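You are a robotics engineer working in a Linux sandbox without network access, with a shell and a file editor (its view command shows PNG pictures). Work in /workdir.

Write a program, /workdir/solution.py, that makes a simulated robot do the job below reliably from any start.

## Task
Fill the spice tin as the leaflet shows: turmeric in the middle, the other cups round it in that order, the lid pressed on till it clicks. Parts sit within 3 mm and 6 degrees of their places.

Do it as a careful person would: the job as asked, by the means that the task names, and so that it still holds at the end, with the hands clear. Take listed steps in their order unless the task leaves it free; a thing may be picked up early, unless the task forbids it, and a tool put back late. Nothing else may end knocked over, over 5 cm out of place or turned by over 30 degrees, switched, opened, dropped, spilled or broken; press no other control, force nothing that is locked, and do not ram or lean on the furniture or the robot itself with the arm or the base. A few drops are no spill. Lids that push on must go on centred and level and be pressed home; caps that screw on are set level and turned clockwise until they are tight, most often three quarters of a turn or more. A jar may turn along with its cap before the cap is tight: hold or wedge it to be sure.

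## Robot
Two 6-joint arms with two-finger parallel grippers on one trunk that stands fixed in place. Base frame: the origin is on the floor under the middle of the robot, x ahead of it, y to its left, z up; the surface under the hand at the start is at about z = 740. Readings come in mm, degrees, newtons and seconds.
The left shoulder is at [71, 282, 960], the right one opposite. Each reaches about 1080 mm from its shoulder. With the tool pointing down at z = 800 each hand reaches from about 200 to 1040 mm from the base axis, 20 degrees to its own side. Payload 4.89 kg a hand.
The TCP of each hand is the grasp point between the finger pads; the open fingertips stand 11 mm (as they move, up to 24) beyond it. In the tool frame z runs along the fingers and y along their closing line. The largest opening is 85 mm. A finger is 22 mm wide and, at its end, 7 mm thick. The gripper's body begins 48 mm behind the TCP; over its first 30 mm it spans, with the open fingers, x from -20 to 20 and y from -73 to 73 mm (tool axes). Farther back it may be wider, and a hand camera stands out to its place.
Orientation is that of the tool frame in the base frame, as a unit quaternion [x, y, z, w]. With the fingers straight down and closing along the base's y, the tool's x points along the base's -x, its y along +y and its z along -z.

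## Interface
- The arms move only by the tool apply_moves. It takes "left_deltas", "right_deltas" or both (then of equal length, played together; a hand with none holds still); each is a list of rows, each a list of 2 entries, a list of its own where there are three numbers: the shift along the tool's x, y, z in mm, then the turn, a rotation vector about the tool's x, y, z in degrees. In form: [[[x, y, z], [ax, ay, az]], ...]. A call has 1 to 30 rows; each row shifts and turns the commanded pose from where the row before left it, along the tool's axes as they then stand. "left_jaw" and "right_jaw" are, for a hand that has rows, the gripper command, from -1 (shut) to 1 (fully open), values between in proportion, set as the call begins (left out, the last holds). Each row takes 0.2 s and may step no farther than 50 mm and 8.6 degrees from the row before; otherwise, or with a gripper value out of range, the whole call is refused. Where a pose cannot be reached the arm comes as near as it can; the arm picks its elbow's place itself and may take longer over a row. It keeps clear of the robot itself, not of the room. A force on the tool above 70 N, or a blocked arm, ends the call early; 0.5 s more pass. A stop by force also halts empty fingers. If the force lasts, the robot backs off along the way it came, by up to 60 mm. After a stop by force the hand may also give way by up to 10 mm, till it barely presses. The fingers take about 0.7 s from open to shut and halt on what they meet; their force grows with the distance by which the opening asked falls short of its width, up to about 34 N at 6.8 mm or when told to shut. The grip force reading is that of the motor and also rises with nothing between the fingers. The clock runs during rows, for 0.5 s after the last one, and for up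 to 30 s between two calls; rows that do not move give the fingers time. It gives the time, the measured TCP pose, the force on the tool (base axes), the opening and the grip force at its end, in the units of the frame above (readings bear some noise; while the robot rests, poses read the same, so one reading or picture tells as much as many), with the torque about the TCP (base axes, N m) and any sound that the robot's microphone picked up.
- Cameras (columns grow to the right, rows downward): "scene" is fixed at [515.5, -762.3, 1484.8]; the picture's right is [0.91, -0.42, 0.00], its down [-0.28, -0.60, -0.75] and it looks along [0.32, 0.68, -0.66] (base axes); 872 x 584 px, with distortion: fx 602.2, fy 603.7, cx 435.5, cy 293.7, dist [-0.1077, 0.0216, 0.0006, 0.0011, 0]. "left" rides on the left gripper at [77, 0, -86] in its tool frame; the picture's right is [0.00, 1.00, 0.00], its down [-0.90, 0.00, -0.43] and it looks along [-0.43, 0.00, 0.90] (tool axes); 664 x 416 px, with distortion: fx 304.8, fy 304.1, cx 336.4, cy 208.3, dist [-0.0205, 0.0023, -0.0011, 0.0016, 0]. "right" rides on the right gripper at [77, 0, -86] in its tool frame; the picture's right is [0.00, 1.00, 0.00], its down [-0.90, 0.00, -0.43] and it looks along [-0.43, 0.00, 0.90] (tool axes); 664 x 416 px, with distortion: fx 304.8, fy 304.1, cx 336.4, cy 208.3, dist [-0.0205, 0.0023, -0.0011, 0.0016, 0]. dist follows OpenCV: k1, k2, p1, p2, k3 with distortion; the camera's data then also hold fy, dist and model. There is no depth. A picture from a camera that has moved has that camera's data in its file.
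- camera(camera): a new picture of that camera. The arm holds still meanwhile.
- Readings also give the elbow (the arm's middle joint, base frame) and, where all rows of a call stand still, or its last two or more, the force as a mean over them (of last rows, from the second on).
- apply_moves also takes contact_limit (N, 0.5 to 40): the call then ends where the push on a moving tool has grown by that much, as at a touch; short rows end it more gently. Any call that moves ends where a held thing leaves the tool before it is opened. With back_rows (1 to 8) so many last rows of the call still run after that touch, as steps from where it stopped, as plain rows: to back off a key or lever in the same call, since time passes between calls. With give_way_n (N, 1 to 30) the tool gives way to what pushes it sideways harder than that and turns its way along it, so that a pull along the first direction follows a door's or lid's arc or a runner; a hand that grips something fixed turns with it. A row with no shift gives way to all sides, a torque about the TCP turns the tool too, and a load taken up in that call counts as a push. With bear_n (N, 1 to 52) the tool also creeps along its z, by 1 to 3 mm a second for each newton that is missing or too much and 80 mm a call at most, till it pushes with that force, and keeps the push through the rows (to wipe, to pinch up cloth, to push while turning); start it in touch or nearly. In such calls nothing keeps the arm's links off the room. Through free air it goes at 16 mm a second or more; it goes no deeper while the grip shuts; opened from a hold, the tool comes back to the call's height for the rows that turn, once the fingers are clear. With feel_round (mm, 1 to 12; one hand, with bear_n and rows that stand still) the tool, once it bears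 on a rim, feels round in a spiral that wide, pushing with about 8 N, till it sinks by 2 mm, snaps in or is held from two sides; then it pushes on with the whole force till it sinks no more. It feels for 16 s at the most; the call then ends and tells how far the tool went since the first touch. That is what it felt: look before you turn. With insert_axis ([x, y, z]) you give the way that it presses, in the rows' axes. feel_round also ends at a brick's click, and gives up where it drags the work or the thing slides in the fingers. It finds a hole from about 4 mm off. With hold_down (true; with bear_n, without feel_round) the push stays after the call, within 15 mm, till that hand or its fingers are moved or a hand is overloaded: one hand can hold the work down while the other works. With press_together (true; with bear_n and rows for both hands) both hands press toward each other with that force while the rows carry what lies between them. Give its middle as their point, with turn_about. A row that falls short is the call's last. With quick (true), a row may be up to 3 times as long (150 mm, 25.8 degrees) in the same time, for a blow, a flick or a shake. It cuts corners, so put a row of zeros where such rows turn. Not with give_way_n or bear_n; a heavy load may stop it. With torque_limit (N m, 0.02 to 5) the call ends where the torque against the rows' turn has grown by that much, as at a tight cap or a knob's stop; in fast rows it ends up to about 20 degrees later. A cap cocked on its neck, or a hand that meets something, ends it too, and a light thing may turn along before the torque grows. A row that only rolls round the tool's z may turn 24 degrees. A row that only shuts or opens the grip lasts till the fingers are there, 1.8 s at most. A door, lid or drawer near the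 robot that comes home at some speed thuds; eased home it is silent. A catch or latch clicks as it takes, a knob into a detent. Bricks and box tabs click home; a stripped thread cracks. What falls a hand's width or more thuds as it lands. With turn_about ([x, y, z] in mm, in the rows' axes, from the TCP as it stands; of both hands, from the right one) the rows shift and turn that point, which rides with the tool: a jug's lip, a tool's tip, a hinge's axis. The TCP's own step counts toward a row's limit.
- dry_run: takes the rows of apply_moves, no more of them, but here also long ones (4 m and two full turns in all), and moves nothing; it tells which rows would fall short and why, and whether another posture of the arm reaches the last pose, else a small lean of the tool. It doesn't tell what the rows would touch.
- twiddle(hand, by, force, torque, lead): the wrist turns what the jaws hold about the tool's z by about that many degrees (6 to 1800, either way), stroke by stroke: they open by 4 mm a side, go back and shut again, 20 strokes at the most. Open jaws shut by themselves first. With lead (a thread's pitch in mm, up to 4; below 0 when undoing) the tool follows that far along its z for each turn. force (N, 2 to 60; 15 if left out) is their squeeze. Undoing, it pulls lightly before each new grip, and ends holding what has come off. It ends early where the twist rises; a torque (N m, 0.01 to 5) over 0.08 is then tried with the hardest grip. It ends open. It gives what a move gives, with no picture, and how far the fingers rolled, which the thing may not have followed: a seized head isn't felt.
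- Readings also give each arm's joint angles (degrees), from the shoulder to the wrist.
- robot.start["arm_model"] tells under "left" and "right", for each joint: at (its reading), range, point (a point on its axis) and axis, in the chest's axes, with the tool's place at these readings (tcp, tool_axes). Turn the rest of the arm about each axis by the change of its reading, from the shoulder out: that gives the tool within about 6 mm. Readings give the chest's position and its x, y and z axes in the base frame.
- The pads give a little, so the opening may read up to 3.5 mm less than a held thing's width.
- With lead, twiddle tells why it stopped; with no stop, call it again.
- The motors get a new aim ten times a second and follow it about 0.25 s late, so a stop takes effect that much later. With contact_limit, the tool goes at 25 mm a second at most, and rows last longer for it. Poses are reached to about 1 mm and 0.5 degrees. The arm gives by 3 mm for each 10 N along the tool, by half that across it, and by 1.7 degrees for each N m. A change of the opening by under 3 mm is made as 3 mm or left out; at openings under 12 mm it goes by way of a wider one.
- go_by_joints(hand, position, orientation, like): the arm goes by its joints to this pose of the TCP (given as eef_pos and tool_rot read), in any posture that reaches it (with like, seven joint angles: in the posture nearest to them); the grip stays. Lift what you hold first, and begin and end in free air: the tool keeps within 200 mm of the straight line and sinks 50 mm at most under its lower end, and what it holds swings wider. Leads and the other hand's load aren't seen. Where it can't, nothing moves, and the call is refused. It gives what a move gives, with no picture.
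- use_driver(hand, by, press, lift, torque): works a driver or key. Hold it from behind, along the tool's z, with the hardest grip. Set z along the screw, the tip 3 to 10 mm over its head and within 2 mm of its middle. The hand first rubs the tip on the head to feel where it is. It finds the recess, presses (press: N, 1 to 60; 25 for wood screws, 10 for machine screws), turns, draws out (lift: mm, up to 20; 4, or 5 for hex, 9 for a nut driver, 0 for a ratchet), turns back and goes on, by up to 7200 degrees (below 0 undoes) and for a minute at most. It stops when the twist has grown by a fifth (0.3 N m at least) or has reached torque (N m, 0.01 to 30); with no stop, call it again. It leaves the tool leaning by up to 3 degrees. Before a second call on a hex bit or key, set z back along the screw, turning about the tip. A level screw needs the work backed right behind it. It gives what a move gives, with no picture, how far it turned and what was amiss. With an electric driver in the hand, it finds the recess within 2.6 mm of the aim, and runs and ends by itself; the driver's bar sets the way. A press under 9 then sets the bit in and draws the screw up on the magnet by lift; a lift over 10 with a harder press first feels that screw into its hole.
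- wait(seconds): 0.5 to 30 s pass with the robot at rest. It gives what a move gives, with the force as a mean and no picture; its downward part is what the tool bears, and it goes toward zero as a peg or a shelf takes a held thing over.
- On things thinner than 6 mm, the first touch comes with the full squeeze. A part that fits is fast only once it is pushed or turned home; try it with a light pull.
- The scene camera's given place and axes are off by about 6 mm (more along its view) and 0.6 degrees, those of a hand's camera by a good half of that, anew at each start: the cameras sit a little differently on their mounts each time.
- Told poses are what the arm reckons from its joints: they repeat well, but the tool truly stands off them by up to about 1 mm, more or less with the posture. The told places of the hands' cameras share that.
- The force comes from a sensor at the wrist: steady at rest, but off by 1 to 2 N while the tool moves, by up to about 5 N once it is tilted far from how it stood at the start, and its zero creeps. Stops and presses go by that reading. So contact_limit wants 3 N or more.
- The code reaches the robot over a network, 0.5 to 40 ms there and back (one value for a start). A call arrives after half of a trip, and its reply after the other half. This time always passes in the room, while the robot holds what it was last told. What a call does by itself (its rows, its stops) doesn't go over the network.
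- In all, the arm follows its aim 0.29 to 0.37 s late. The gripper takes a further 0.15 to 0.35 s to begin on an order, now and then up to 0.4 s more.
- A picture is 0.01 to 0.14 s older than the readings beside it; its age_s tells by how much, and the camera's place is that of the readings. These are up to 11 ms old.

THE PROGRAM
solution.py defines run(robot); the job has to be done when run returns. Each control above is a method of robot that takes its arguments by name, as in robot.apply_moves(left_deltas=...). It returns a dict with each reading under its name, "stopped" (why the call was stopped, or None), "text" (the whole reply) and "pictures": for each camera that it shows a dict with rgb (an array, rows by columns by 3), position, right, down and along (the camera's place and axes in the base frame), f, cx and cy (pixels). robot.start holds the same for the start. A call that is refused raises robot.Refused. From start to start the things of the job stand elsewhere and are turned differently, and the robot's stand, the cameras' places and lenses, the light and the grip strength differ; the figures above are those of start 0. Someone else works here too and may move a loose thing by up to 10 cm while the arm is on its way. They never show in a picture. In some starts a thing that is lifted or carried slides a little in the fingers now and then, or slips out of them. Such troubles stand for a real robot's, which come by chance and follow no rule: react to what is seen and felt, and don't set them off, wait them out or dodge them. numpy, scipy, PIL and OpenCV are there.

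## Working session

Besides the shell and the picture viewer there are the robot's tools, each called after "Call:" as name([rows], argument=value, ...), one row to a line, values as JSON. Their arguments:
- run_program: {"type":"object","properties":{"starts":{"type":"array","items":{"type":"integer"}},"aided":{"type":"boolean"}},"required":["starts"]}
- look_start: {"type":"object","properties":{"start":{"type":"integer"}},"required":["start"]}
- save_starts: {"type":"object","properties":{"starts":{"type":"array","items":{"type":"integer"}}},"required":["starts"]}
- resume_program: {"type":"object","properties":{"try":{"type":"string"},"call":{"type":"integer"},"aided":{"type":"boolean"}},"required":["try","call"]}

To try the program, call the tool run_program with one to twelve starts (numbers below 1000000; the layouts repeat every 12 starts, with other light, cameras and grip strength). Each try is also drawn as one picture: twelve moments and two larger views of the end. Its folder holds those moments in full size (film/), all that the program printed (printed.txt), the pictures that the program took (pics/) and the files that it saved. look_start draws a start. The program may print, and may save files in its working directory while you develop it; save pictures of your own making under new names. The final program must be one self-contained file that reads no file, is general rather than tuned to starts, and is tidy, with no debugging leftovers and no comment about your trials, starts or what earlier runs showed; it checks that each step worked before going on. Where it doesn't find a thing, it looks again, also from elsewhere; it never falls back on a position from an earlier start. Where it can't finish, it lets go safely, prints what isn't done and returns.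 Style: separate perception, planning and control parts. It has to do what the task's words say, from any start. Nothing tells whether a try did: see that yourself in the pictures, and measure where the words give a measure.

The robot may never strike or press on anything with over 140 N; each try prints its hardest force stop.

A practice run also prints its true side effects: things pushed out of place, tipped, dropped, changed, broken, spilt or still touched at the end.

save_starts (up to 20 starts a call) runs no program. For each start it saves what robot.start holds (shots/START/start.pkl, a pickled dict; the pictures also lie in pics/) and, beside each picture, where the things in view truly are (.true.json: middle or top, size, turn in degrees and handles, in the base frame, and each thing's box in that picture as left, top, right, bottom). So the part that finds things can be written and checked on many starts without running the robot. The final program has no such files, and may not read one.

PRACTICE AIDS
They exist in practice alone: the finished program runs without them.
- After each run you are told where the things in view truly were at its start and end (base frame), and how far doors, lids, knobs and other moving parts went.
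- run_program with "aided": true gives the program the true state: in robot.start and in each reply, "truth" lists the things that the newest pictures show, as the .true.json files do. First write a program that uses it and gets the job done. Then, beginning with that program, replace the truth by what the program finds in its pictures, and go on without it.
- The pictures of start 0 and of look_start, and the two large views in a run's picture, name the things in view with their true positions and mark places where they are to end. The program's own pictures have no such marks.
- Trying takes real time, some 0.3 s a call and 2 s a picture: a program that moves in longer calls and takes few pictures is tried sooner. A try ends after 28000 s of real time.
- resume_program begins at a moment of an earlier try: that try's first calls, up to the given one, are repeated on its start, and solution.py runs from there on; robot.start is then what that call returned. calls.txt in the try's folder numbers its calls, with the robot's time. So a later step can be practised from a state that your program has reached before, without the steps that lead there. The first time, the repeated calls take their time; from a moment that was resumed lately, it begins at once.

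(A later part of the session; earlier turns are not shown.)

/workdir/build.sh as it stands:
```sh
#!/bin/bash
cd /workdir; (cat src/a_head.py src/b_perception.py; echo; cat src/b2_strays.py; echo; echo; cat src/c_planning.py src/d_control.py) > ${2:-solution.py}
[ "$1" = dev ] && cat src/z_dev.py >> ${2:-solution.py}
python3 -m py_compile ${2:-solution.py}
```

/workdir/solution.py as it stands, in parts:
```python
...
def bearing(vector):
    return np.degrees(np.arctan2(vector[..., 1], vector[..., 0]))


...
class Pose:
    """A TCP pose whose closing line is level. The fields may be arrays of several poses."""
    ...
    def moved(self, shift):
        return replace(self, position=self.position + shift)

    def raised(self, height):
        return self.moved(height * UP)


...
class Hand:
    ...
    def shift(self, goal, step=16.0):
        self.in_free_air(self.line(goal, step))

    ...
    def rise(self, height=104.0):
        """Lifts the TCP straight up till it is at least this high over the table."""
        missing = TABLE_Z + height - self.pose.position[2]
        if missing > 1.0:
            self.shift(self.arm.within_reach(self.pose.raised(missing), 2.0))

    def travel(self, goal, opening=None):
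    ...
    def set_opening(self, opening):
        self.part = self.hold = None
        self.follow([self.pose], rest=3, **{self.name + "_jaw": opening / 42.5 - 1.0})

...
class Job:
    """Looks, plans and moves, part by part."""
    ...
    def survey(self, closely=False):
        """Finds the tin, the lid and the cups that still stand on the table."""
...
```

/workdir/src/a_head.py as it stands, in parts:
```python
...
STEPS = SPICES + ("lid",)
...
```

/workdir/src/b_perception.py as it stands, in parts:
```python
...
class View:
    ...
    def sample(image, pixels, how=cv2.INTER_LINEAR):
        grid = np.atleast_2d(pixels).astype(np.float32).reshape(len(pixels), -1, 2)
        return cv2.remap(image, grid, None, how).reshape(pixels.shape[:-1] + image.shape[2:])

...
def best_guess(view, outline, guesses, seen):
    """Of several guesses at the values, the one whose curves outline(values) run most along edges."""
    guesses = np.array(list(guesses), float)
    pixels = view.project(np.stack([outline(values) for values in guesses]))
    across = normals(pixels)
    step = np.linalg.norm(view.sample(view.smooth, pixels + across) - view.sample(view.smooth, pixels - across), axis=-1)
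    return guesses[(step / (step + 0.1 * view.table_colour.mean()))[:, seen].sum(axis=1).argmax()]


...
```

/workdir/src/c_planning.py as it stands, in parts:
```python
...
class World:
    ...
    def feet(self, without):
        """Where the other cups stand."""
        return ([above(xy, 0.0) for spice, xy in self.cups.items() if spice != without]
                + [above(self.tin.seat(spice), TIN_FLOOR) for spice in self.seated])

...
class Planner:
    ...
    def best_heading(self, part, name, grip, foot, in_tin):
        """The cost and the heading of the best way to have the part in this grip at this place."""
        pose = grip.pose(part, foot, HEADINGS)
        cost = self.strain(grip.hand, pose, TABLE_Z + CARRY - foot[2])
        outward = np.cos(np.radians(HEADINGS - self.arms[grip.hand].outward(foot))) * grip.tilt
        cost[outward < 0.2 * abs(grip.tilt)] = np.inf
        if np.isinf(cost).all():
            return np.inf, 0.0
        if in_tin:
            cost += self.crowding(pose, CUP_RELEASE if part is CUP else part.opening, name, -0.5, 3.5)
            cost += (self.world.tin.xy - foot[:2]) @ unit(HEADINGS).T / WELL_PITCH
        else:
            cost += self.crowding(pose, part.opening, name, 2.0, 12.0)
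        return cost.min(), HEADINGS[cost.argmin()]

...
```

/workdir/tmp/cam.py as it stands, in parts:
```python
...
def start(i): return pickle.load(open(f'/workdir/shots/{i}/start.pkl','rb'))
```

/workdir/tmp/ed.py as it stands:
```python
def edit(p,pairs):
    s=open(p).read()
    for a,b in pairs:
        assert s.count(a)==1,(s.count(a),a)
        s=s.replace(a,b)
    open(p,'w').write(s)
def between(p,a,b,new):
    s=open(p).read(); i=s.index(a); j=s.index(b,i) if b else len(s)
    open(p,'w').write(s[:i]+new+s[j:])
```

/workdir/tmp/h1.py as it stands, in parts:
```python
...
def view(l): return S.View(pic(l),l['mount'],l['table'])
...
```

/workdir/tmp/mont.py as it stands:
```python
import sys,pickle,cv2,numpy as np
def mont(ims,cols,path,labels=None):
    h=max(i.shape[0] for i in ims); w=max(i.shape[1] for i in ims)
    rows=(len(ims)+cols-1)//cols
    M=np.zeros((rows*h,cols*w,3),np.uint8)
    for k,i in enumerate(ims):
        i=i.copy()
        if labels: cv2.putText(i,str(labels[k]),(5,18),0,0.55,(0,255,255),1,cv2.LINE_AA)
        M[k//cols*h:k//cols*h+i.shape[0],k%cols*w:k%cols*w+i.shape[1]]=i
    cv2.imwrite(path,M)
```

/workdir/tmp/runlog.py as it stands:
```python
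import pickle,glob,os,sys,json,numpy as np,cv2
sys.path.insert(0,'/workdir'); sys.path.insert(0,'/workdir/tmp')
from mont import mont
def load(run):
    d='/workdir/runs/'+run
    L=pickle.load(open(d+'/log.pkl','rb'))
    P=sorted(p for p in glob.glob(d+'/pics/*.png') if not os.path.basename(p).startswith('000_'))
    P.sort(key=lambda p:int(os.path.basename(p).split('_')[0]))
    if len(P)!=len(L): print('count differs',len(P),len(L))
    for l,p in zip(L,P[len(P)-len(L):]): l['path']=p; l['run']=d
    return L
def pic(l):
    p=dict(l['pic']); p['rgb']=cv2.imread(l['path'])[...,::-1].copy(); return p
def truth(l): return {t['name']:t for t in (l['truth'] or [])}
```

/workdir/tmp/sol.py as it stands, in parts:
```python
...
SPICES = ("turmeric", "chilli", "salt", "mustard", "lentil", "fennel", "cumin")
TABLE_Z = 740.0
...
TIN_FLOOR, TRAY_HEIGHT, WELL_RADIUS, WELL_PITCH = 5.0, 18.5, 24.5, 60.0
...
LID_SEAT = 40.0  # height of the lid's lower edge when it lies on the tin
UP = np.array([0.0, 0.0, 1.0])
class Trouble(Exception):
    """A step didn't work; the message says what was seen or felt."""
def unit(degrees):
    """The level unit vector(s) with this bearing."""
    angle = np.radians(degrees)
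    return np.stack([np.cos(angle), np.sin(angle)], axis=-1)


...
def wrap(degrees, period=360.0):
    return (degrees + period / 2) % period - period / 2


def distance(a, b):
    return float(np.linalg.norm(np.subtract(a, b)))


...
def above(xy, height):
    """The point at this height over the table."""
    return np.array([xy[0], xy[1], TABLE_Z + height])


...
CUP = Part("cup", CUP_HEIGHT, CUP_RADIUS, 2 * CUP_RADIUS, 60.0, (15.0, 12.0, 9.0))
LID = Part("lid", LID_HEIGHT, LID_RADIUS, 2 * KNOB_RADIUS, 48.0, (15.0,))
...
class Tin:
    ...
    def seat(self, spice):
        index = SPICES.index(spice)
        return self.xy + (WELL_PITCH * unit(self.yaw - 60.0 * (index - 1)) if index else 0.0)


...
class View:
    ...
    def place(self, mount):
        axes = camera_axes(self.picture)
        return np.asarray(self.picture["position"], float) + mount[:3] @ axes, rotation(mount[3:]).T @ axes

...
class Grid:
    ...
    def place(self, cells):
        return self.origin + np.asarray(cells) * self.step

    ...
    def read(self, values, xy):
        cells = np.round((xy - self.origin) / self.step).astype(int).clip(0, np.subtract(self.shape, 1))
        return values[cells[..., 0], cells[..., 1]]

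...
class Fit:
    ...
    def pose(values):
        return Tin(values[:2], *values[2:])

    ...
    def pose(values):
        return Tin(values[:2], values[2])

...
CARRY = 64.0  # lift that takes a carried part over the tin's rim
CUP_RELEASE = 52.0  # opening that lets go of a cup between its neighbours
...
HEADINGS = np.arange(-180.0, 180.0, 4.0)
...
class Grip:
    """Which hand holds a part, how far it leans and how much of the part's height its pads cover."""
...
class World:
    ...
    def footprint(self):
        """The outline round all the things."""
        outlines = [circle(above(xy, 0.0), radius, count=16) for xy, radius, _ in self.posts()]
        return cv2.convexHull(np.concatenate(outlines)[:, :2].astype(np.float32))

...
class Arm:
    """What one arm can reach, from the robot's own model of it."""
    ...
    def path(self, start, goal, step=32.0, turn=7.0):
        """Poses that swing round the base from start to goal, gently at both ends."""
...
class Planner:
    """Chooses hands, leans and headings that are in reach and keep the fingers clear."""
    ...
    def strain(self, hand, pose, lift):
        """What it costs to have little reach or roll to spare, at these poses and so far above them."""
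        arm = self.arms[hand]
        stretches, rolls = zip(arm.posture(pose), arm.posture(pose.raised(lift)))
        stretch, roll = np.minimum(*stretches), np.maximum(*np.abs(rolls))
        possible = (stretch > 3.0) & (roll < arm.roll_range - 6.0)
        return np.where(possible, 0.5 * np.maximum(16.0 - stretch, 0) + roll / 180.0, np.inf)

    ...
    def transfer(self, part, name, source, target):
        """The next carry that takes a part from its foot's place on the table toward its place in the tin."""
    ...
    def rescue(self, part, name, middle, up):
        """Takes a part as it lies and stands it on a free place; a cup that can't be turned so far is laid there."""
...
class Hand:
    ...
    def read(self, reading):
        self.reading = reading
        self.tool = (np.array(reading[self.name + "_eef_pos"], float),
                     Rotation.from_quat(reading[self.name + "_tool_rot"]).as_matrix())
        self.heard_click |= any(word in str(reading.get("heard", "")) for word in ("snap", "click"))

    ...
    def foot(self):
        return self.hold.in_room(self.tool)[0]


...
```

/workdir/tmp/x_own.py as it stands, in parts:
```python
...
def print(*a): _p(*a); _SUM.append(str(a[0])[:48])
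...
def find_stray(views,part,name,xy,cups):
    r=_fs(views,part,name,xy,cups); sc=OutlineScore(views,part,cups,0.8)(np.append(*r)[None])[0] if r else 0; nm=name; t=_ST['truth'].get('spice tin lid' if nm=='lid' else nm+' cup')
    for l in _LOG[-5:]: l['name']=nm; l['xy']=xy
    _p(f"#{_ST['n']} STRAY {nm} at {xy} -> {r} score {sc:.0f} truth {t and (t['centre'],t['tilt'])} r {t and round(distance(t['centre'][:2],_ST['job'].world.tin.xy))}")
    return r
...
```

View /workdir/tmp/m.png

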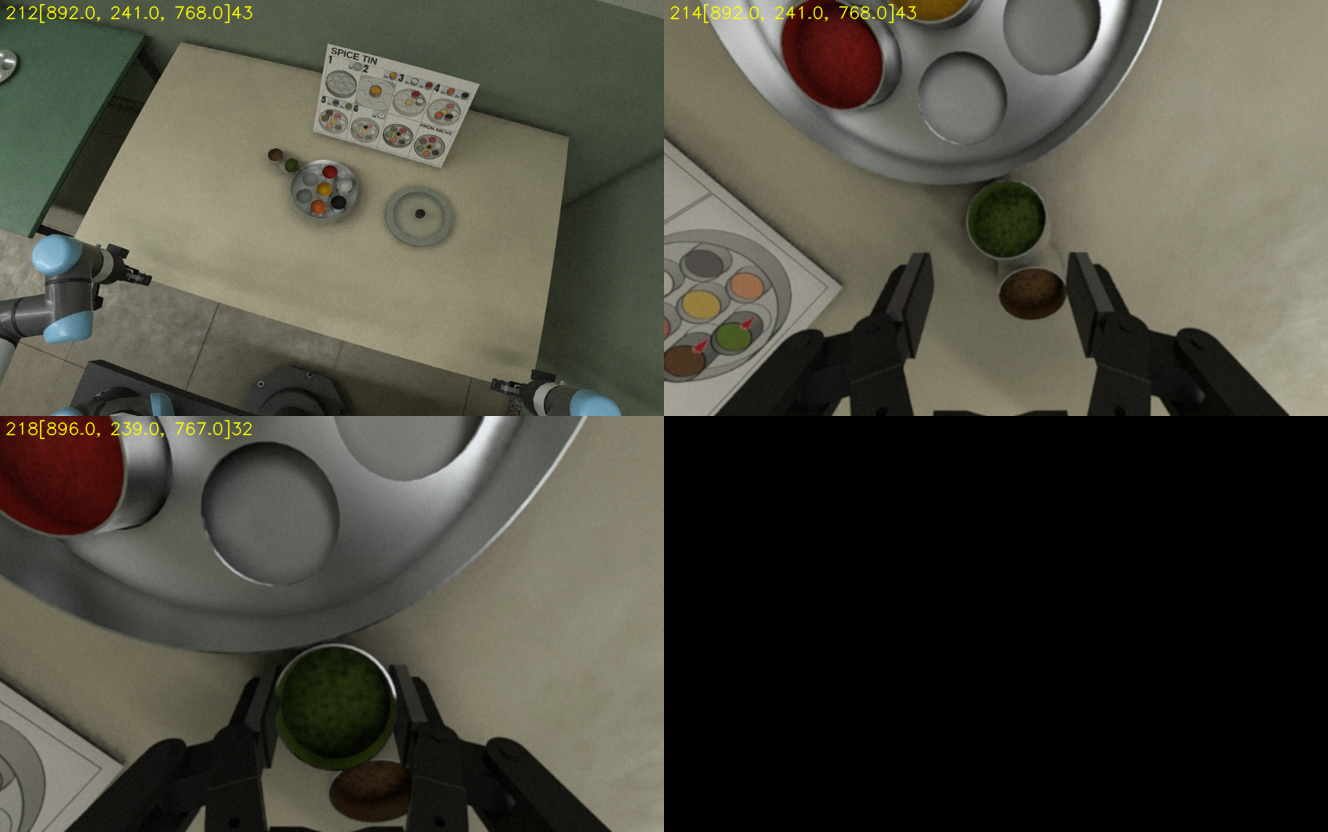

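```bash
cd /workdir && ./build.sh plain tmp/sol.py && cat tmp/p1.py | head -30; ls shots | tr '\n' ' '; python3 - <<'EOF'
import glob,re
# how far, and which things, were moved by someone else in the runs so far
import pickle,sys,os,numpy as np
sys.path.insert(0,'/workdir/tmp')
for d in sorted(glob.glob('/workdir/runs/0*')):
    if not os.path.exists(d+'/log.pkl') or os.path.basename(d)[:3] not in('007','008','009','010','012','013'): continue
    L=pickle.load(open(d+'/log.pkl','rb')); first={}; out=set()
    for l in L:
        for t in l.get('truth') or []:
            c=np.array(t['centre']); n=t['name']
            if n in first and abs(c[2]-first[n][2])<1 and 15<np.linalg.norm(c-first[n])<110 and n not in {o[0] for o in out}:
                out.add((n,tuple(first[n][:2]),tuple((c-first[n])[:2])))
            first.setdefault(n,c)
    if out: print(os.path.basename(d),[(n[:9],list(map(int,a)),list(map(int,b))) for n,a,b in out])
EOF
```

```text
import sys,pickle,time,collections; sys.path.insert(0,'/workdir/tmp')
from runlog import *
from sol import *
np.set_printoptions(precision=0,suppress=True,linewidth=200)
rng=np.random.default_rng(int(sys.argv[1]))
st=pickle.load(open('/workdir/shots/0/start.pkl','rb')); arms={h:Arm(st,h) for h in ('left','right')}
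worlds=[load('012_start%d'%s)[9]['world'] for s in (120,122,123,125,126,127,128,129,131,132,134,135)]
def stray(w,kind):
    t=w.tin; free=[s for s in SPICES if s not in w.seated]; a=rng.uniform(0,360)
    def up(l,a): return np.append(np.sin(np.radians(l))*unit(a),np.cos(np.radians(l)))
    if kind=='well':
        for _ in range(50):
            a=rng.uniform(0,360); l=rng.uniform(45,95); s=t.seat(rng.choice(free)); m=above(s+unit(a)*(3 if l<70 else 0),34); u=up(l,a)
            pts=cup_outline(m-19*u,rotation(l*np.append(unit(a+90),0))).reshape(-1,3)
            if w.clearance(pts[pts[:,2]>TABLE_Z+21]).min()>-1: break
        return m,u
    if kind=='wrong': return above(t.seat(rng.choice(free)),24),UP
    if kind=='tray':
        while 1:
            xy=t.seat(rng.choice(free))+rng.uniform(4,12)*unit(rng.uniform(0,360))
            if all(distance(xy,t.seat(s))>48 for s in w.seated): return above(xy,39),UP
    if kind=='lid':
        r=rng.uniform(120,190); return above(t.xy+r*unit(a),44),up(16,a)
    if kind=='against': return above(t.xy+124*unit(a),28),up(44,a)
    while 1:
        xy=t.xy+rng.uniform(122,230)*unit(90+rng.uniform(-100,100))
        if xy[0]>1040 or xy[0]<560 or any(distance(xy,c)<52 for c in w.cups.values()) or distance(xy,w.lid)<130: continue
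        return {'side':(above(xy,24),up(90,a)),'down':(above(xy,19),-UP),'up':(above(xy,19),UP)}[kind]
res=collections.defaultdict(list); t0=time.time()
for it in range(int(sys.argv[2])):
0 1 10 11 12 13 14 15 16 17 18 19 2 3 4 5 6 7 8 9 007_start0 [('turmeric ', [613, 19], [70, -20])]
007_start3 [('lentil cu', [803, 85], [-57, 53])]
007_start5 [('chilli cu', [925, -88], [61, -2])]
008_start1 [('lentil cu', [950, 117], [-57, -25]), ('salt cup', [792, 313], [7, -37]), ('turmeric ', [691, 251], [89, -8])]
008_start10 [('fennel cu', [941, 398], [27, -86])]
009_start28 [('turmeric ', [656, 93], [28, -7])]
009_start47 [('spice tin', [754, -51], [75, -15])]
009_start52 [('turmeric ', [656, 93], [7, 22])]
010_start100 [('fennel cu', [880, 417], [65, 40])]
010_start61 [('turmeric ', [691, 251], [59, 7])]
010_start70 [('spice tin', [839, 113], [-71, 18])]
010_start76 [('turmeric ', [656, 93], [-66, 12])]
010_start85 [('spice tin', [907, -331], [23, 63])]
010_start94 [('fennel cu', [941, 399], [-78, -13])]
012_start125 [('cumin cup', [873, 449], [-88, -47])]
012_start126 [('mustard c', [673, -25], [-21, -48])]
012_start128 [('mustard c', [694, 55], [-27, 55])]
012_start134 [('spice tin', [790, -45], [40, -62])]
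013_start143 [('spice tin', [754, -51], [64, -52])]
013_start147 [('spice tin', [794, -371], [-3, 106])]
013_start150 [('spice tin', [835, 0], [-29, -49])]
013_start151 [('chilli cu', [715, 372], [58, 11])]
```

```bash
cd /workdir && cat > tmp/p3.py <<'EOF'
import sys,pickle,time,collections; sys.path.insert(0,'/workdir/tmp')
from runlog import *
from sol import *
np.set_printoptions(precision=0,suppress=True,linewidth=200)
rng=np.random.default_rng(int(sys.argv[1])); res=collections.Counter(); t0=time.time()
while time.time()-t0<float(sys.argv[2]):
    s=int(rng.integers(20)); st=pickle.load(open(f'/workdir/shots/{s}/start.pkl','rb')); arms={h:Arm(st,h) for h in ('left','right')}
    T=json.load(open(glob.glob(f'/workdir/shots/{s}/pics/*scene.true.json')[0])); T=T if isinstance(T,list) else T['things']
    T={t['name']:t for t in T}
    w=World(Tin(np.array(T['spice tin']['centre'][:2]),wrap(T['spice tin']['yaw']+90,60)),np.array(T['spice tin lid']['centre'][:2]),{n:np.array(T[n+' cup']['centre'][:2]) for n in SPICES})
    w.table=w.footprint(); P=Planner(arms,w)
    k=int(rng.integers(8)); name=STEPS[k]
    for n in SPICES[:k]: w.seated.append(n); w.cups.pop(n)
    what=rng.choice(['tin','part']); mv=rng.uniform(50,100)*unit(rng.uniform(0,360))
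    if what=='tin': w.tin=replace(w.tin,xy=w.tin.xy+mv)
    elif name=='lid': w.lid=w.lid+mv
    else: w.cups[name]=w.cups[name]+mv
    B=[(w.tin.xy,98),(w.lid,101.5)]+[(c,24) for c in w.cups.values()]
    if any(distance(a,b)<ra+rb+4 for (a,ra),(b,rb) in itertools.combinations(B,2)) or any(a[0]+ra>1110 for a,ra in B): continue
    try:
        for name in STEPS[k:(8 if what=='tin' else k+1)]:
            part=LID if name=='lid' else CUP; tg=above(w.tin.xy,LID_SEAT) if name=='lid' else above(w.tin.seat(name),TIN_FLOOR)
            for hop in range(4):
                t=P.transfer(part,name,above(w.place(name),0),tg)
                if t.rest is None: break
                res['rest']+=1
                if name=='lid': w.lid=t.rest
                else: w.cups[name]=t.rest
            else: raise Trouble('hops')
            if name!='lid': w.seated.append(name); w.cups.pop(name)
        res[str(what)+' ok']+=1
    except Trouble as e:
        src=w.place(name)
        try: P.rescue(part,name,above(src,part.height/2),UP); r='rescue possible'
        except Trouble: r='no rescue'
        res[str(what)+' fail']+=1; print(s,what,mv,name,'src',src,'tg',tg[:2],e,r)
print(res)
EOF
(python3 tmp/p3.py 1 240 > tmp/o1.txt 2>&1 &  python3 tmp/p3.py 2 240 > tmp/o2.txt 2>&1; wait); cat tmp/o1.txt tmp/o2.txt | cut -c1-160
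```

```text
0 tin [ 49. -66.] cumin src [728. 231.] tg [977. -94.] no grip takes the cumin to its place rescue possible
12 tin [ 65. -25.] cumin src [728. 231.] tg [993. -53.] no grip takes the cumin to its place rescue possible
12 tin [ 94. -28.] cumin src [728. 231.] tg [1022.  -56.] no grip takes the cumin to its place rescue possible
12 tin [ 51. -53.] cumin src [728. 231.] tg [979. -81.] no grip takes the cumin to its place rescue possible
0 tin [ 62. -23.] cumin src [728. 231.] tg [990. -51.] no grip takes the cumin to its place rescue possible
Counter({'tin ok': 80, 'part ok': 75, 'rest': 19, 'tin fail': 5})
0 tin [ 64. -59.] cumin src [728. 231.] tg [992. -87.] no grip takes the cumin to its place rescue possible
19 part [62.  9.] cumin src [1084.  -34.] tg [906.  71.] no grip takes the cumin to its place no rescue
Counter({'part ok': 112, 'tin ok': 93, 'rest': 23, 'tin fail': 1, 'part fail': 1})
```

```bash
cd /workdir && cat > tmp/p4.py <<'EOF'
import sys,pickle,time,collections; sys.path.insert(0,'/workdir/tmp')
from runlog import *
from sol import *
np.set_printoptions(precision=0,suppress=True,linewidth=200)
st=pickle.load(open(f'/workdir/shots/0/start.pkl','rb')); arms={h:Arm(st,h) for h in ('left','right')}
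for mv in ([0,0],[30,0],[49,-66],[65,-25],[94,-28],[100,0],[70,70]):
  w=World(Tin(np.array([898.,-80])+mv,0.),np.array([700.,-350]),{}); P=Planner(arms,w)
  for name in ('chilli','salt','cumin'):
    w.seated=list(SPICES[:SPICES.index(name)]); foot=above(w.tin.seat(name),TIN_FLOOR); R=[]
    for hand in arms:
      for tilt in (0,8,11,15,18,22,26,30,-15,-20,-25,-33,-40):
        for depth in (15,12,9):
            g=Grip(hand,tilt,depth); pose=g.pose(CUP,foot,HEADINGS); c=P.strain(hand,pose,TABLE_Z+CARRY-foot[2])
            gap=np.where(np.isfinite(c),P.gap(pose,CUP_RELEASE,name),-99); i=gap.argmax(); R.append((round(gap[i],1),hand,tilt,depth,HEADINGS[i]))
    R.sort(reverse=True); print(mv,name,[tuple(float(x) if not isinstance(x,str) else x[0] for x in r) for r in R[:4]])
EOF
python3 tmp/p4.py
```

```text
[0, 0] chilli [(13.7, 'r', 15.0, 9.0, 0.0), (13.7, 'r', -15.0, 9.0, -180.0), (13.3, 'r', 18.0, 9.0, -4.0), (13.0, 'r', -20.0, 9.0, -180.0)]
[0, 0] salt [(4.4, 'r', 8.0, 9.0, -68.0), (4.1, 'r', 11.0, 9.0, -68.0), (3.6, 'r', 8.0, 12.0, -68.0), (3.5, 'r', 8.0, 15.0, 104.0)]
[0, 0] cumin [(0.5, 'l', -40.0, 9.0, -168.0), (0.3, 'r', 11.0, 9.0, 60.0), (0.1, 'r', 15.0, 9.0, 60.0), (0.1, 'r', -15.0, 9.0, -120.0)]
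[30, 0] chilli [(13.3, 'r', 18.0, 9.0, 0.0), (13.0, 'r', -20.0, 9.0, -180.0), (12.7, 'r', 22.0, 9.0, -8.0), (12.3, 'r', -25.0, 9.0, -180.0)]
[30, 0] salt [(0.5, 'r', -40.0, 9.0, 168.0), (0.5, 'l', -40.0, 9.0, 168.0), (-0.0, 'r', -33.0, 9.0, 164.0), (-0.2, 'r', 30.0, 9.0, -16.0)]
[30, 0] cumin [(0.5, 'l', -40.0, 9.0, -168.0), (-0.0, 'l', -33.0, 9.0, -164.0), (-0.2, 'r', 30.0, 9.0, 16.0), (-0.2, 'l', 30.0, 9.0, 16.0)]
[49, -66] chilli [(13.3, 'r', 18.0, 9.0, -4.0), (13.0, 'r', -20.0, 9.0, 172.0), (12.7, 'r', 22.0, 9.0, -8.0), (12.3, 'r', -25.0, 9.0, 172.0)]
[49, -66] salt [(0.5, 'r', -40.0, 9.0, 168.0), (-0.0, 'r', -33.0, 9.0, 164.0), (-0.2, 'r', 30.0, 9.0, -16.0), (-0.4, 'r', 26.0, 9.0, -16.0)]
[49, -66] cumin [(-0.0, 'r', 18.0, 9.0, 60.0), (-0.2, 'r', 30.0, 9.0, 16.0), (-0.3, 'r', -20.0, 9.0, -120.0), (-0.4, 'r', 26.0, 9.0, 16.0)]
[65, -25] chilli [(12.2, 'r', 26.0, 9.0, -4.0), (11.8, 'r', 30.0, 9.0, -12.0), (11.5, 'r', -33.0, 9.0, 168.0), (10.9, 'r', -40.0, 9.0, 164.0)]
[65, -25] salt [(0.5, 'r', -40.0, 9.0, 168.0), (-0.0, 'r', -33.0, 9.0, 164.0), (-0.2, 'r', 30.0, 9.0, -16.0), (-0.4, 'r', 26.0, 9.0, -16.0)]
[65, -25] cumin [(-0.2, 'r', 30.0, 9.0, 16.0), (-0.4, 'r', 26.0, 9.0, 16.0), (-0.6, 'r', 22.0, 9.0, 16.0), (-2.0, 'r', 30.0, 12.0, 12.0)]
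[94, -28] chilli [(10.9, 'r', -40.0, 9.0, 168.0), (8.5, 'r', -40.0, 12.0, 168.0), (7.2, 'r', -33.0, 9.0, -156.0), (6.7, 'r', -33.0, 12.0, -156.0)]
[94, -28] salt [(0.5, 'r', -40.0, 9.0, 168.0), (-0.0, 'r', -33.0, 9.0, 164.0), (-0.2, 'r', 30.0, 9.0, -16.0), (-0.4, 'r', 26.0, 9.0, -16.0)]
[94, -28] cumin [(-0.2, 'r', 30.0, 9.0, 16.0), (-2.0, 'r', 30.0, 12.0, 12.0), (-2.7, 'r', 30.0, 15.0, 8.0), (-2.7, 'r', -33.0, 9.0, -180.0)]
[100, 0] chilli [(8.6, 'r', -40.0, 9.0, -156.0), (8.1, 'r', -40.0, 12.0, -156.0), (6.1, 'r', -40.0, 15.0, -156.0), (-99.0, 'r', 30.0, 15.0, -180.0)]
[100, 0] salt [(0.5, 'r', -40.0, 9.0, 168.0), (-0.0, 'r', -33.0, 9.0, 164.0), (-0.2, 'r', 30.0, 9.0, -16.0), (-0.5, 'r', 26.0, 9.0, -12.0)]
[100, 0] cumin [(-2.7, 'r', -40.0, 9.0, -152.0), (-2.8, 'r', -33.0, 9.0, -152.0), (-3.5, 'r', -40.0, 12.0, -180.0), (-3.9, 'r', -33.0, 12.0, -152.0)]
[70, 70] chilli [(10.9, 'r', -40.0, 9.0, -180.0), (8.5, 'r', -40.0, 12.0, -180.0), (5.7, 'r', -40.0, 15.0, -152.0), (5.2, 'l', -40.0, 9.0, 148.0)]
[70, 70] salt [(0.5, 'r', -40.0, 9.0, 168.0), (-0.0, 'r', -33.0, 9.0, 164.0), (-0.2, 'r', 30.0, 9.0, -16.0), (-0.5, 'r', 26.0, 9.0, -12.0)]
[70, 70] cumin [(0.5, 'l', -40.0, 9.0, -168.0), (-0.0, 'l', -33.0, 9.0, -164.0), (-0.2, 'l', 30.0, 9.0, 12.0), (-0.6, 'l', -40.0, 12.0, -168.0)]
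```

```bash
cd /workdir && python3 - <<'EOF'
import sys; sys.path.insert(0,'/workdir/tmp')
from ed import *
edit('src/c_planning.py',[('else part.opening, name, -0.5, 3.5)','else part.opening, name, -4.0, 3.5)')])
EOF
./build.sh plain tmp/sol.py; cat > tmp/p5.py <<'EOF'
exec(open('/workdir/tmp/p4.py').read().split('for mv')[0])
for mv in ([0,0],[30,0],[49,-66],[65,-25],[94,-28],[100,0],[70,70]):
  w=World(Tin(np.array([898.,-80])+mv,0.),np.array([700.,-350]),{'cumin':np.array([728.,231])}); P=Planner(arms,w); w.table=cv2.convexHull(np.array([[600,-450],[1100,-450],[1100,400],[600,400]],np.float32))
  w.seated=list(SPICES[:6])
  for hop in range(3):
    t=P.transfer(CUP,'cumin',above(w.cups['cumin'],0),above(w.tin.seat('cumin'),TIN_FLOOR))
    if t.rest is None: break
    w.cups['cumin']=t.rest
  print(mv,hop,t.grip,t.place_heading,P.gap(t.grip.pose(CUP,above(w.tin.seat('cumin'),TIN_FLOOR),t.place_heading),52,'cumin').round(1).item())
EOF
python3 tmp/p5.py; awk 'length>120{print FILENAME": "FNR}' src/[a-d]*.py; python3 -m pyflakes tmp/sol.py 2>&1 | head; python3 - <<'EOF'
import ast,re
s=open('/workdir/tmp/sol.py').read(); t=ast.parse(s)
names=set()
for n in ast.walk(t):
    if isinstance(n,(ast.FunctionDef,ast.ClassDef)): names.add(n.name)
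    if isinstance(n,ast.Name) and isinstance(n.ctx,ast.Store): names.add(n.id)
    if isinstance(n,ast.Attribute) and isinstance(n.ctx,ast.Store): names.add(n.attr)
    if isinstance(n,ast.arg): names.add(n.arg)
print([n for n in names if len(re.findall(r'\b'+n+r'\b',s))<2])
for f in ast.walk(t):
    if isinstance(f,ast.FunctionDef):
        used={n.id for n in ast.walk(f) if isinstance(n,ast.Name) and isinstance(n.ctx,ast.Load)}
        un=[a.arg for a in f.args.args if a.arg not in used and a.arg not in('self','cls')]+[n.id for n in ast.walk(f) if isinstance(n,ast.Name) and isinstance(n.ctx,ast.Store) and n.id not in used and n.id!='_']
        if un: print(f.name,un)
EOF
```

```text
[0, 0] 0 Grip(hand='right', tilt=15.0, depth=9.0) 60.0 0.1
[30, 0] 0 Grip(hand='left', tilt=-40.0, depth=9.0) -168.0 0.5
[49, -66] 0 Grip(hand='right', tilt=22.0, depth=9.0) 16.0 -0.6
[65, -25] 0 Grip(hand='right', tilt=22.0, depth=9.0) 16.0 -0.6
[94, -28] 0 Grip(hand='right', tilt=-33.0, depth=9.0) -180.0 -2.7
[100, 0] 0 Grip(hand='right', tilt=-40.0, depth=9.0) -152.0 -2.7
[70, 70] 0 Grip(hand='left', tilt=-40.0, depth=9.0) -168.0 0.5
src/b_perception.py: 192
python3.13: No module named pyflakes
['__call__']
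```

```bash
cd /workdir && python3 - <<'EOF'
import sys; sys.path.insert(0,'/workdir/tmp')
from ed import *
edit('src/b_perception.py',[('''    step = np.linalg.norm(view.sample(view.smooth, pixels + across) - view.sample(view.smooth, pixels - across), axis=-1)
''','''    outer, inner = (view.sample(view.smooth, pixels + side * across) for side in (1.0, -1.0))
    step = np.linalg.norm(outer - inner, axis=-1)
''')])
EOF
cat > tmp/x_push.py <<'EOF'

# ---- experiment: push the tin far out first ----
_prep=Job.prepare
def _prepare(s):
    _prep(s); w=s.world; goal=np.array([962.,w.tin.xy[1]-25]); d=goal-w.tin.xy; u=d/np.linalg.norm(d)
    h=s.hand('right'); p=Pose(above(w.tin.xy-u*118,110),float(bearing(d))+90,0.)
    h.travel(p,0.); h.shift(p.raised(-65)); h.shift(h.pose.moved(np.append(d+u*12,0)),5.); h.shift(h.pose.moved(np.append(-u*15,0))); h.rise(); h.set_opening(60.)
    s.survey(); w.table=w.footprint()
Job.prepare=_prepare
EOF
./build.sh dev; cat tmp/x_push.py >> solution.py
```

```text
(no output)
```

Call:
run_program(starts=[180,192,184], aided=true)

```text
start 180: the program ran to its end; ended at 480 s after 249 calls; force stops 0; side effects: none; picture: runs/019_start180/film.png
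truly, at the start (base frame, mm): spice tin middle [898.0, -80.0, 764.0], turned -90.0 degrees; turmeric cup middle [613.0, 19.0, 759.0], turned 104.0 degrees; chilli cup middle [1081.0, 190.0, 759.0], turned 128.0 degrees; salt cup middle [822.0, 225.0, 759.0], turned -125.0 degrees; mustard cup middle [757.0, 300.0, 759.0], turned 177.0 degrees; lentil cup middle [742.0, -92.0, 759.0], turned 175.0 degrees; fennel cup middle [905.0, 185.0, 759.0], turned -44.0 degrees; cumin cup middle [728.0, 231.0, 759.0], turned 5.0 degrees; spice tin lid middle [726.0, -352.0, 757.0], turned 107.0 degrees
truly, at the end (base frame, mm): spice tin middle [964.0, -106.0, 764.0], turned -90.0 degrees; turmeric cup middle [965.0, -106.0, 764.0], turned 112.0 degrees; chilli cup middle [1025.0, -106.0, 764.0], turned 46.0 degrees; salt cup middle [994.0, -158.0, 764.0], turned 179.0 degrees; mustard cup middle [935.0, -159.0, 764.0], turned 162.0 degrees; lentil cup middle [905.0, -106.0, 764.0], turned -37.0 degrees; fennel cup middle [934.0, -54.0, 764.0], turned -12.0 degrees; cumin cup middle [993.0, -54.0, 764.0], turned -14.0 degrees; spice tin lid middle [964.0, -106.0, 796.0], turned 124.0 degrees
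turmeric: the cup has left the fingers
chilli: the cup has left the fingers
The tin is filled and its lid has clicked.

start 192: the program ran to its end; ended at 428 s after 227 calls; force stops 0; side effects: none; picture: runs/019_start192/film.png
truly, at the start (base frame, mm): spice tin middle [898.0, -80.0, 764.0], turned -90.0 degrees; turmeric cup middle [613.0, 19.0, 759.0], turned 104.0 degrees; chilli cup middle [1081.0, 190.0, 759.0], turned 128.0 degrees; salt cup middle [822.0, 225.0, 759.0], turned -125.0 degrees; mustard cup middle [757.0, 300.0, 759.0], turned 177.0 degrees; lentil cup middle [742.0, -92.0, 759.0], turned 175.0 degrees; fennel cup middle [905.0, 185.0, 759.0], turned -44.0 degrees; cumin cup middle [728.0, 231.0, 759.0], turned 5.0 degrees; spice tin lid middle [726.0, -352.0, 757.0], turned 107.0 degrees
truly, at the end (base frame, mm): spice tin middle [965.0, -104.0, 764.0], turned -89.0 degrees; turmeric cup middle [965.0, -105.0, 764.0], turned 88.0 degrees; chilli cup middle [1026.0, -103.0, 764.0], turned 28.0 degrees; salt cup middle [995.0, -155.0, 764.0], turned -147.0 degrees; mustard cup middle [936.0, -156.0, 764.0], turned 169.0 degrees; lentil cup middle [904.0, -105.0, 764.0], turned -37.0 degrees; fennel cup middle [934.0, -53.0, 764.0], turned -12.0 degrees; cumin cup middle [993.0, -52.0, 764.0], turned -15.0 degrees; spice tin lid middle [965.0, -104.0, 796.0], turned 124.0 degrees
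The tin is filled and its lid has clicked.

start 184: the program ran to its end; ended at 1000 s after 534 calls; force stops 0; side effects: none; picture: runs/019_start184/film.png
truly, at the start (base frame, mm): spice tin middle [858.0, 84.0, 764.0], turned -98.0 degrees; turmeric cup middle [656.0, 93.0, 759.0], turned -173.0 degrees; chilli cup middle [655.0, 304.0, 759.0], turned 60.0 degrees; salt cup middle [909.0, 276.0, 759.0], turned -31.0 degrees; mustard cup middle [801.0, 318.0, 759.0], turned 88.0 degrees; lentil cup middle [1020.0, 324.0, 759.0], turned -20.0 degrees; fennel cup middle [880.0, 417.0, 759.0], turned -122.0 degrees; cumin cup middle [628.0, 199.0, 759.0], turned 107.0 degrees; spice tin lid middle [886.0, -224.0, 757.0], turned -117.0 degrees
truly, at the end (base frame, mm): spice tin middle [940.0, 65.0, 764.0], turned -97.0 degrees; turmeric cup middle [940.0, 65.0, 764.0], turned -169.0 degrees; chilli cup middle [999.0, 58.0, 764.0], turned 117.0 degrees; salt cup middle [962.0, 11.0, 764.0], turned -34.0 degrees; mustard cup middle [903.0, 17.0, 764.0], turned -152.0 degrees; lentil cup middle [880.0, 73.0, 764.0], turned -33.0 degrees; fennel cup middle [916.0, 121.0, 764.0], turned 154.0 degrees; cumin cup middle [976.0, 113.0, 764.0], turned 145.0 degrees; spice tin lid middle [940.0, 65.0, 796.0], turned -91.0 degrees
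turmeric: the right hand fell short of its goal
salt: the hand's camera doesn't see the tin
salt: the hand's camera doesn't see the tin
salt: the hand's camera doesn't see the tin
salt: the hand's camera doesn't see the tin
salt: the hand's camera doesn't see the tin
salt: the hand's camera doesn't see the tin
salt: the hand's camera doesn't see the tin
salt: the hand's camera doesn't see the tin
salt: the hand's camera doesn't see the tin
salt: the hand's camera doesn't see the tin
salt: the hand's camera doesn't see the tin
cumin: the cup has left the fingers
cumin: the cup has left the fingers
lid: the lid has left the fingers
The tin is filled and its lid has clicked.
```

```bash
cd /workdir && grep -n -m3 -B12 "doesn't see the tin" runs/019_start184/dev.txt | cut -c1-210 | head -34; grep "PLAN salt" runs/019_start184/dev.txt | cut -c1-200 | tail -4; python3 - <<'EOF'
import sys; sys.path.insert(0,'/workdir/tmp')
from runlog import *
L=load('019_start184'); ims=[];lab=[]
S=[l for l in L if len(l['world']['seated'])==2 and 'over_tin' in l['who']]
for l in S[:2]+S[-2:]:
    ims.append(cv2.imread(l['path'])); lab.append(str(l['n']))
mont(ims,2,'/workdir/tmp/m.png',lab)
EOF
```

```text
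28-   #67 lowered foot [998.42  58.18 744.27] met True seats Tin(xy=array([939.43,  65.73]), yaw=np.float64(-6.786349283537965), rise=np.float64(9.094694372009581e-05))
29-   #71 fit_tin [939.4   65.74  -6.94   0.  ] d[-0.03  0.01 -0.15] sup 0.86/240 ([939.0, 65.0, 764.0], 0, -97.0)
30-#75 PLAN salt [909.09 276.39] Transfer(grip=Grip(hand='left', tilt=-40.0, depth=15.0), pick_heading=np.float64(92.0), place_heading=np.float64(100.0), rest=None)
31-   #81 fit_cup [910.8  275.89  23.44] d[0.32 0.3  0.24] sup 0.74/70 
32-   #84 <genexpr> [-0.41  0.02 -0.05 -0.43  0.42] d[-0.41  0.02 -0.05] sup 0.76/71 
33-   #84 <genexpr> [-0.09  0.06 13.18 -5.2  -0.01] d[-0.09  0.06  0.18] sup 0.91/90 
34-   #84 fit_tin [940.2   66.03  -7.39  -0.  ] d[-0.06  0.29 -0.45] sup 0.69/78 ([939.0, 65.0, 764.0], 0, -97.0)
35-   #87 fit_tin [940.12  66.19  -7.46  -0.  ] d[-0.08  0.16 -0.07] sup 0.83/55 ([939.0, 65.0, 764.0], 0, -97.0)
36-   #87 fit_tin [1132.46  -38.58  -22.99   -0.  ] d[-0.17 -0.03 -0.6 ] sup 0.38/176 ([939.0, 65.0, 764.0], 0, -97.0)
37-   #90 <genexpr> [-0.68  0.04  2.2  -0.44  0.26] d[-0.68  0.04  2.2 ] sup 0.68/63 
38-   #90 <genexpr> [-0.56  0.07  2.39 -6.79  0.19] d[-0.56  0.07 -1.61] sup 0.68/69 
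39-   #91 left [909.0, 286.5, 783.6] F[0.1, -2.2, -0.8] w47.7 ['stopped in row 17 (lef: the force on the tool changed by as much as ']
40:salt: the hand's camera doesn't see the tin
41-#96 PLAN salt [909.09 278.98] Transfer(grip=Grip(hand='left', tilt=-40.0, depth=15.0), pick_heading=np.float64(96.0), place_heading=np.float64(100.0), rest=None)
42-   #102 fit_cup [911.98 277.97  23.  ] d[-0.24 -0.06 -0.2 ] sup 0.68/65 
43-   #105 <genexpr> [ 0.19  0.08  0.94 -0.86  0.15] d[0.19 0.08 0.94] sup 0.87/84 
44-   #105 <genexpr> [ 0.19  0.08  1.09 -0.76  0.17] d[0.19 0.08 0.09] sup 0.88/85 
45-   #105 fit_tin [940.28  66.3   -7.45  -0.  ] d[ 0.08  0.27 -0.06] sup 0.70/74 ([939.0, 65.0, 764.0], 0, -97.0)
46-   #108 fit_tin [940.15  66.04  -7.25  -0.  ] d[-0.13 -0.26  0.19] sup 0.79/60 ([939.0, 65.0, 764.0], 0, -97.0)
47-   #108 fit_tin [1134.33  -38.57  -17.69   -0.  ] d[ 0.34 -0.08  0.26] sup 0.40/162 ([939.0, 65.0, 764.0], 0, -97.0)
48-   #111 <genexpr> [ 0.06  0.17  1.49 -0.68  0.08] d[0.06 0.17 1.49] sup 0.85/82 
49-   #111 <genexpr> [ 0.08  0.17  1.84 -0.54  0.12] d[ 0.08  0.17 -0.16] sup 0.82/79 
50-   #112 left [907.8, 290.7, 783.6] F[0.3, -2.1, -1.0] w47.1 ['stopped in row 15 (lef: the force on the tool changed by as much as ']
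51:salt: the hand's camera doesn't see the tin
52-#117 PLAN salt [909.07 280.15] Transfer(grip=Grip(hand='left', tilt=-40.0, depth=15.0), pick_heading=np.float64(96.0), place_heading=np.float64(100.0), rest=None)
53-   #123 fit_cup [911.82 280.01  23.61] d[ 0.28 -0.2   0.41] sup 0.81/77 
54-   #126 <genexpr> [-0.06  0.15 -0.5   0.08  0.08] d[-0.06  0.15 -0.5 ] sup 0.80/76 
55-   #126 <genexpr> [-0.06  0.15 -0.5   0.08  0.08] d[-0.06  0.15 -0.5 ] sup 0.80/76 
56-   #126 fit_tin [940.17  66.24  -7.44   0.  ] d[-0.11 -0.05  0.01] sup 0.73/72 ([939.0, 65.0, 764.0], 0, -97.0)
57-   #129 fit_tin [940.21  65.89  -7.52  -0.  ] d[ 0.04 -0.35 -0.08] sup 0.78/53 ([939.0, 65.0, 764.0], 0, -97.0)
58-   #129 fit_tin [1137.53  -36.22  -18.48    0.  ] d[ 0.43 -0.04 -0.54] sup 0.31/115 ([939.0, 65.0, 764.0], 0, -97.0)
59-   #132 <genexpr> [-0.19  0.25  0.31  0.88 -0.26] d[-0.19  0.25  0.31] sup 0.85/78 
60-   #132 <genexpr> [-0.21  0.26  0.91  1.65 -0.14] d[-0.21  0.26 -0.09] sup 0.90/80 
61-   #133 left [908.4, 289.5, 782.7] F[0.2, -1.6, -0.3] w47.7 ['stopped in row 15 (lef: the force on the tool changed by as much as ']
#243 PLAN salt [920.3  284.91] Transfer(grip=Grip(hand='left', tilt=-40.0, depth=15.0), pick_heading=np.float64(96.0), place_heading=np.float64(100.0), rest=None)
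#264 PLAN salt [920.55 285.41] Transfer(grip=Grip(hand='left', tilt=-40.0, depth=15.0), pick_heading=np.float64(96.0), place_heading=np.float64(100.0), rest=None)
#285 PLAN salt [920.27 283.76] Transfer(grip=Grip(hand='left', tilt=-40.0, depth=15.0), pick_heading=np.float64(96.0), place_heading=np.float64(100.0), rest=None)
#306 PLAN salt [920.85 283.86] Transfer(grip=Grip(hand='left', tilt=-40.0, depth=15.0), pick_heading=np.float64(96.0), place_heading=np.float64(100.0), rest=None)
```

View /workdir/tmp/m.png

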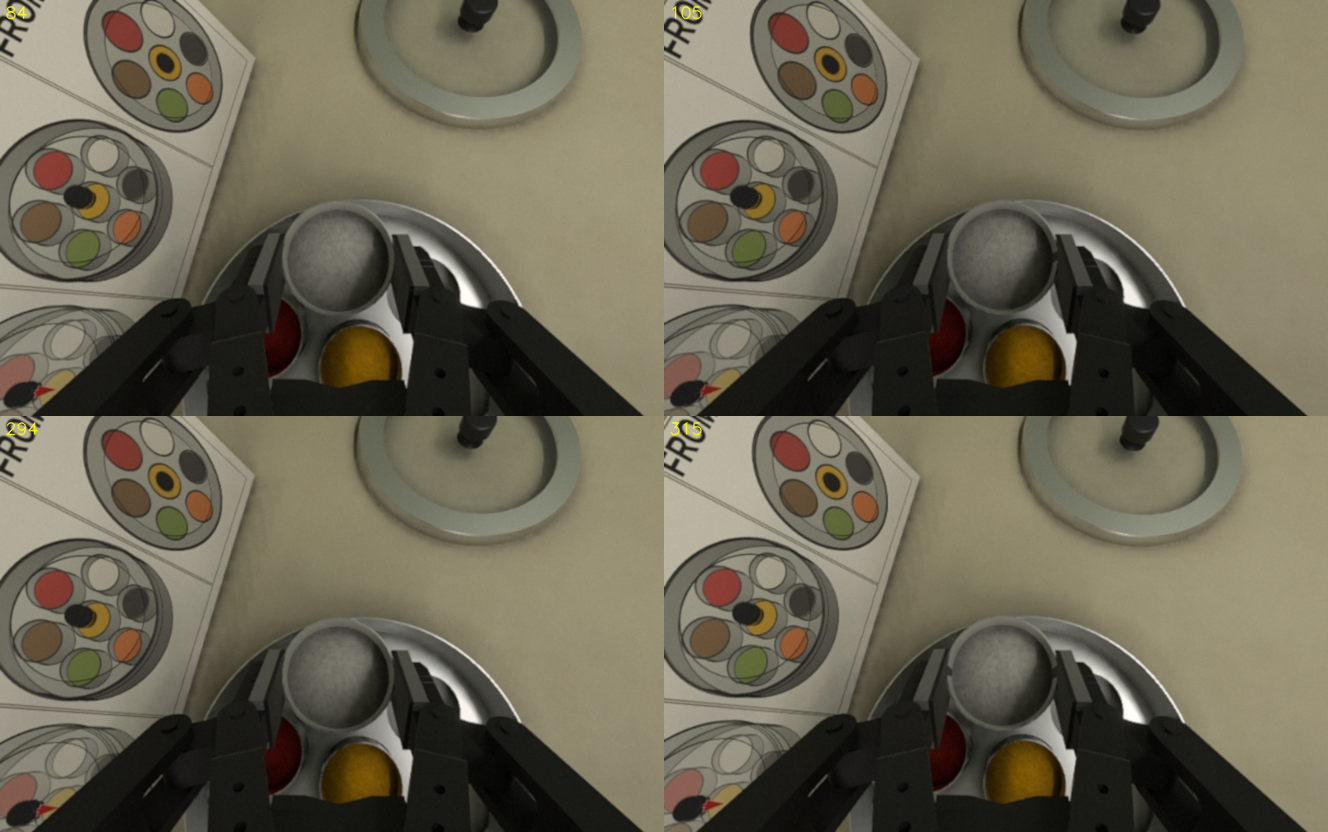

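```bash
cd /workdir && python3 - <<'EOF'
import glob,re,os,numpy as np
n=0; acc=[]; feet=[]; shorts=[]
for f in sorted(glob.glob('runs/01[2-9]*/dev.txt')):
    L=open(f).read().split('\n'); name=None; i=0
    while i<len(L):
        l=L[i]
        m=re.search(r'PLAN (\w+).*tilt=([-\d.]+), depth=([\d.]+)',l)
        if m: name=m.groups()
        m=re.search(r'lowered foot \[\s*\S+\s+\S+\s+(\S+)\s*\] met (\w+)',l)
        if m and name[0]!='lid': feet.append((float(m[1].rstrip(']')),m[2],f[5:17],name))
        if '<genexpr>' in l and '<genexpr>' in L[i+1]:
            P=[(np.array(re.search(r'> \[(.*?)\]',x)[1].split(),float),float(re.search(r'sup ([\d.]+)',x)[1])) for x in L[i:i+2]]
            n+=1; (a,sa),(b,sb)=P; shorts.append(a[2])
            if sb>sa+0.08 and (abs(a[2]-b[2])>2 or abs(a[3]-b[3])>2):
                nxt=next((x for x in L[i+2:i+9] if 'lowered' in x),'')
                acc.append((f[5:17],name,a[2:4],sa,b[2:4],sb,re.sub(r' seats.*','',nxt).strip()))
            i+=1
        i+=1
print(n,'short sink pct',np.percentile(shorts,[1,50,95,99,100]))
for a in acc: print(*a)
z=np.array([f[0] for f in feet]); print(len(z),np.percentile(z,[0,1,5,50,95,99,100])); print([f for f in feet if f[0]<741.5 or f[0]>748 or f[1]!='True'])
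EOF
```

```text
298 short sink pct [-0.8305  0.12    1.3345  4.0816  5.63  ]
012_start129 ('cumin', '8.0', '9.0') [0.99 0.04] 0.2 [ 4.86 -0.18] 0.91 #163 lowered foot [700.61 151.52 744.05] met True
018_start172 ('lid', '15.0', '15.0') [ 4.06 -2.5 ] 0.37 [9.17 0.7 ] 0.83 
018_start174 ('lid', '0.0', '15.0') [ 5.02 -0.73] 0.6 [7.04 1.61] 0.7 
019_start184 ('salt', '-40.0', '15.0') [-0.05 -0.43] 0.76 [13.18 -5.2 ] 0.91 
019_start184 ('salt', '-40.0', '15.0') [ 1.33 -0.66] 0.79 [12.22 -5.7 ] 0.93 
019_start184 ('salt', '-40.0', '15.0') [ 0.51 -0.13] 0.74 [12.35 -0.25] 0.9 
019_start184 ('salt', '-40.0', '15.0') [0.5  0.73] 0.78 [16.29 12.64] 0.91 
019_start184 ('lid', '-25.0', '15.0') [ 3.4  -0.52] 0.53 [7.22 0.49] 0.75 #519 lowered foot [940.35  63.57 779.85] met True
225 [742.88   743.1928 744.05   745.01   745.828  755.4044 757.56  ]
[(755.63, 'True', '017_start165', ('cumin', '-40.0', '9.0')), (754.69, 'True', '017_start165', ('cumin', '-40.0', '9.0')), (757.56, 'True', '017_start165', ('cumin', '-40.0', '9.0')), (756.25, 'True', '017_start167', ('cumin', '-33.0', '9.0'))]
```

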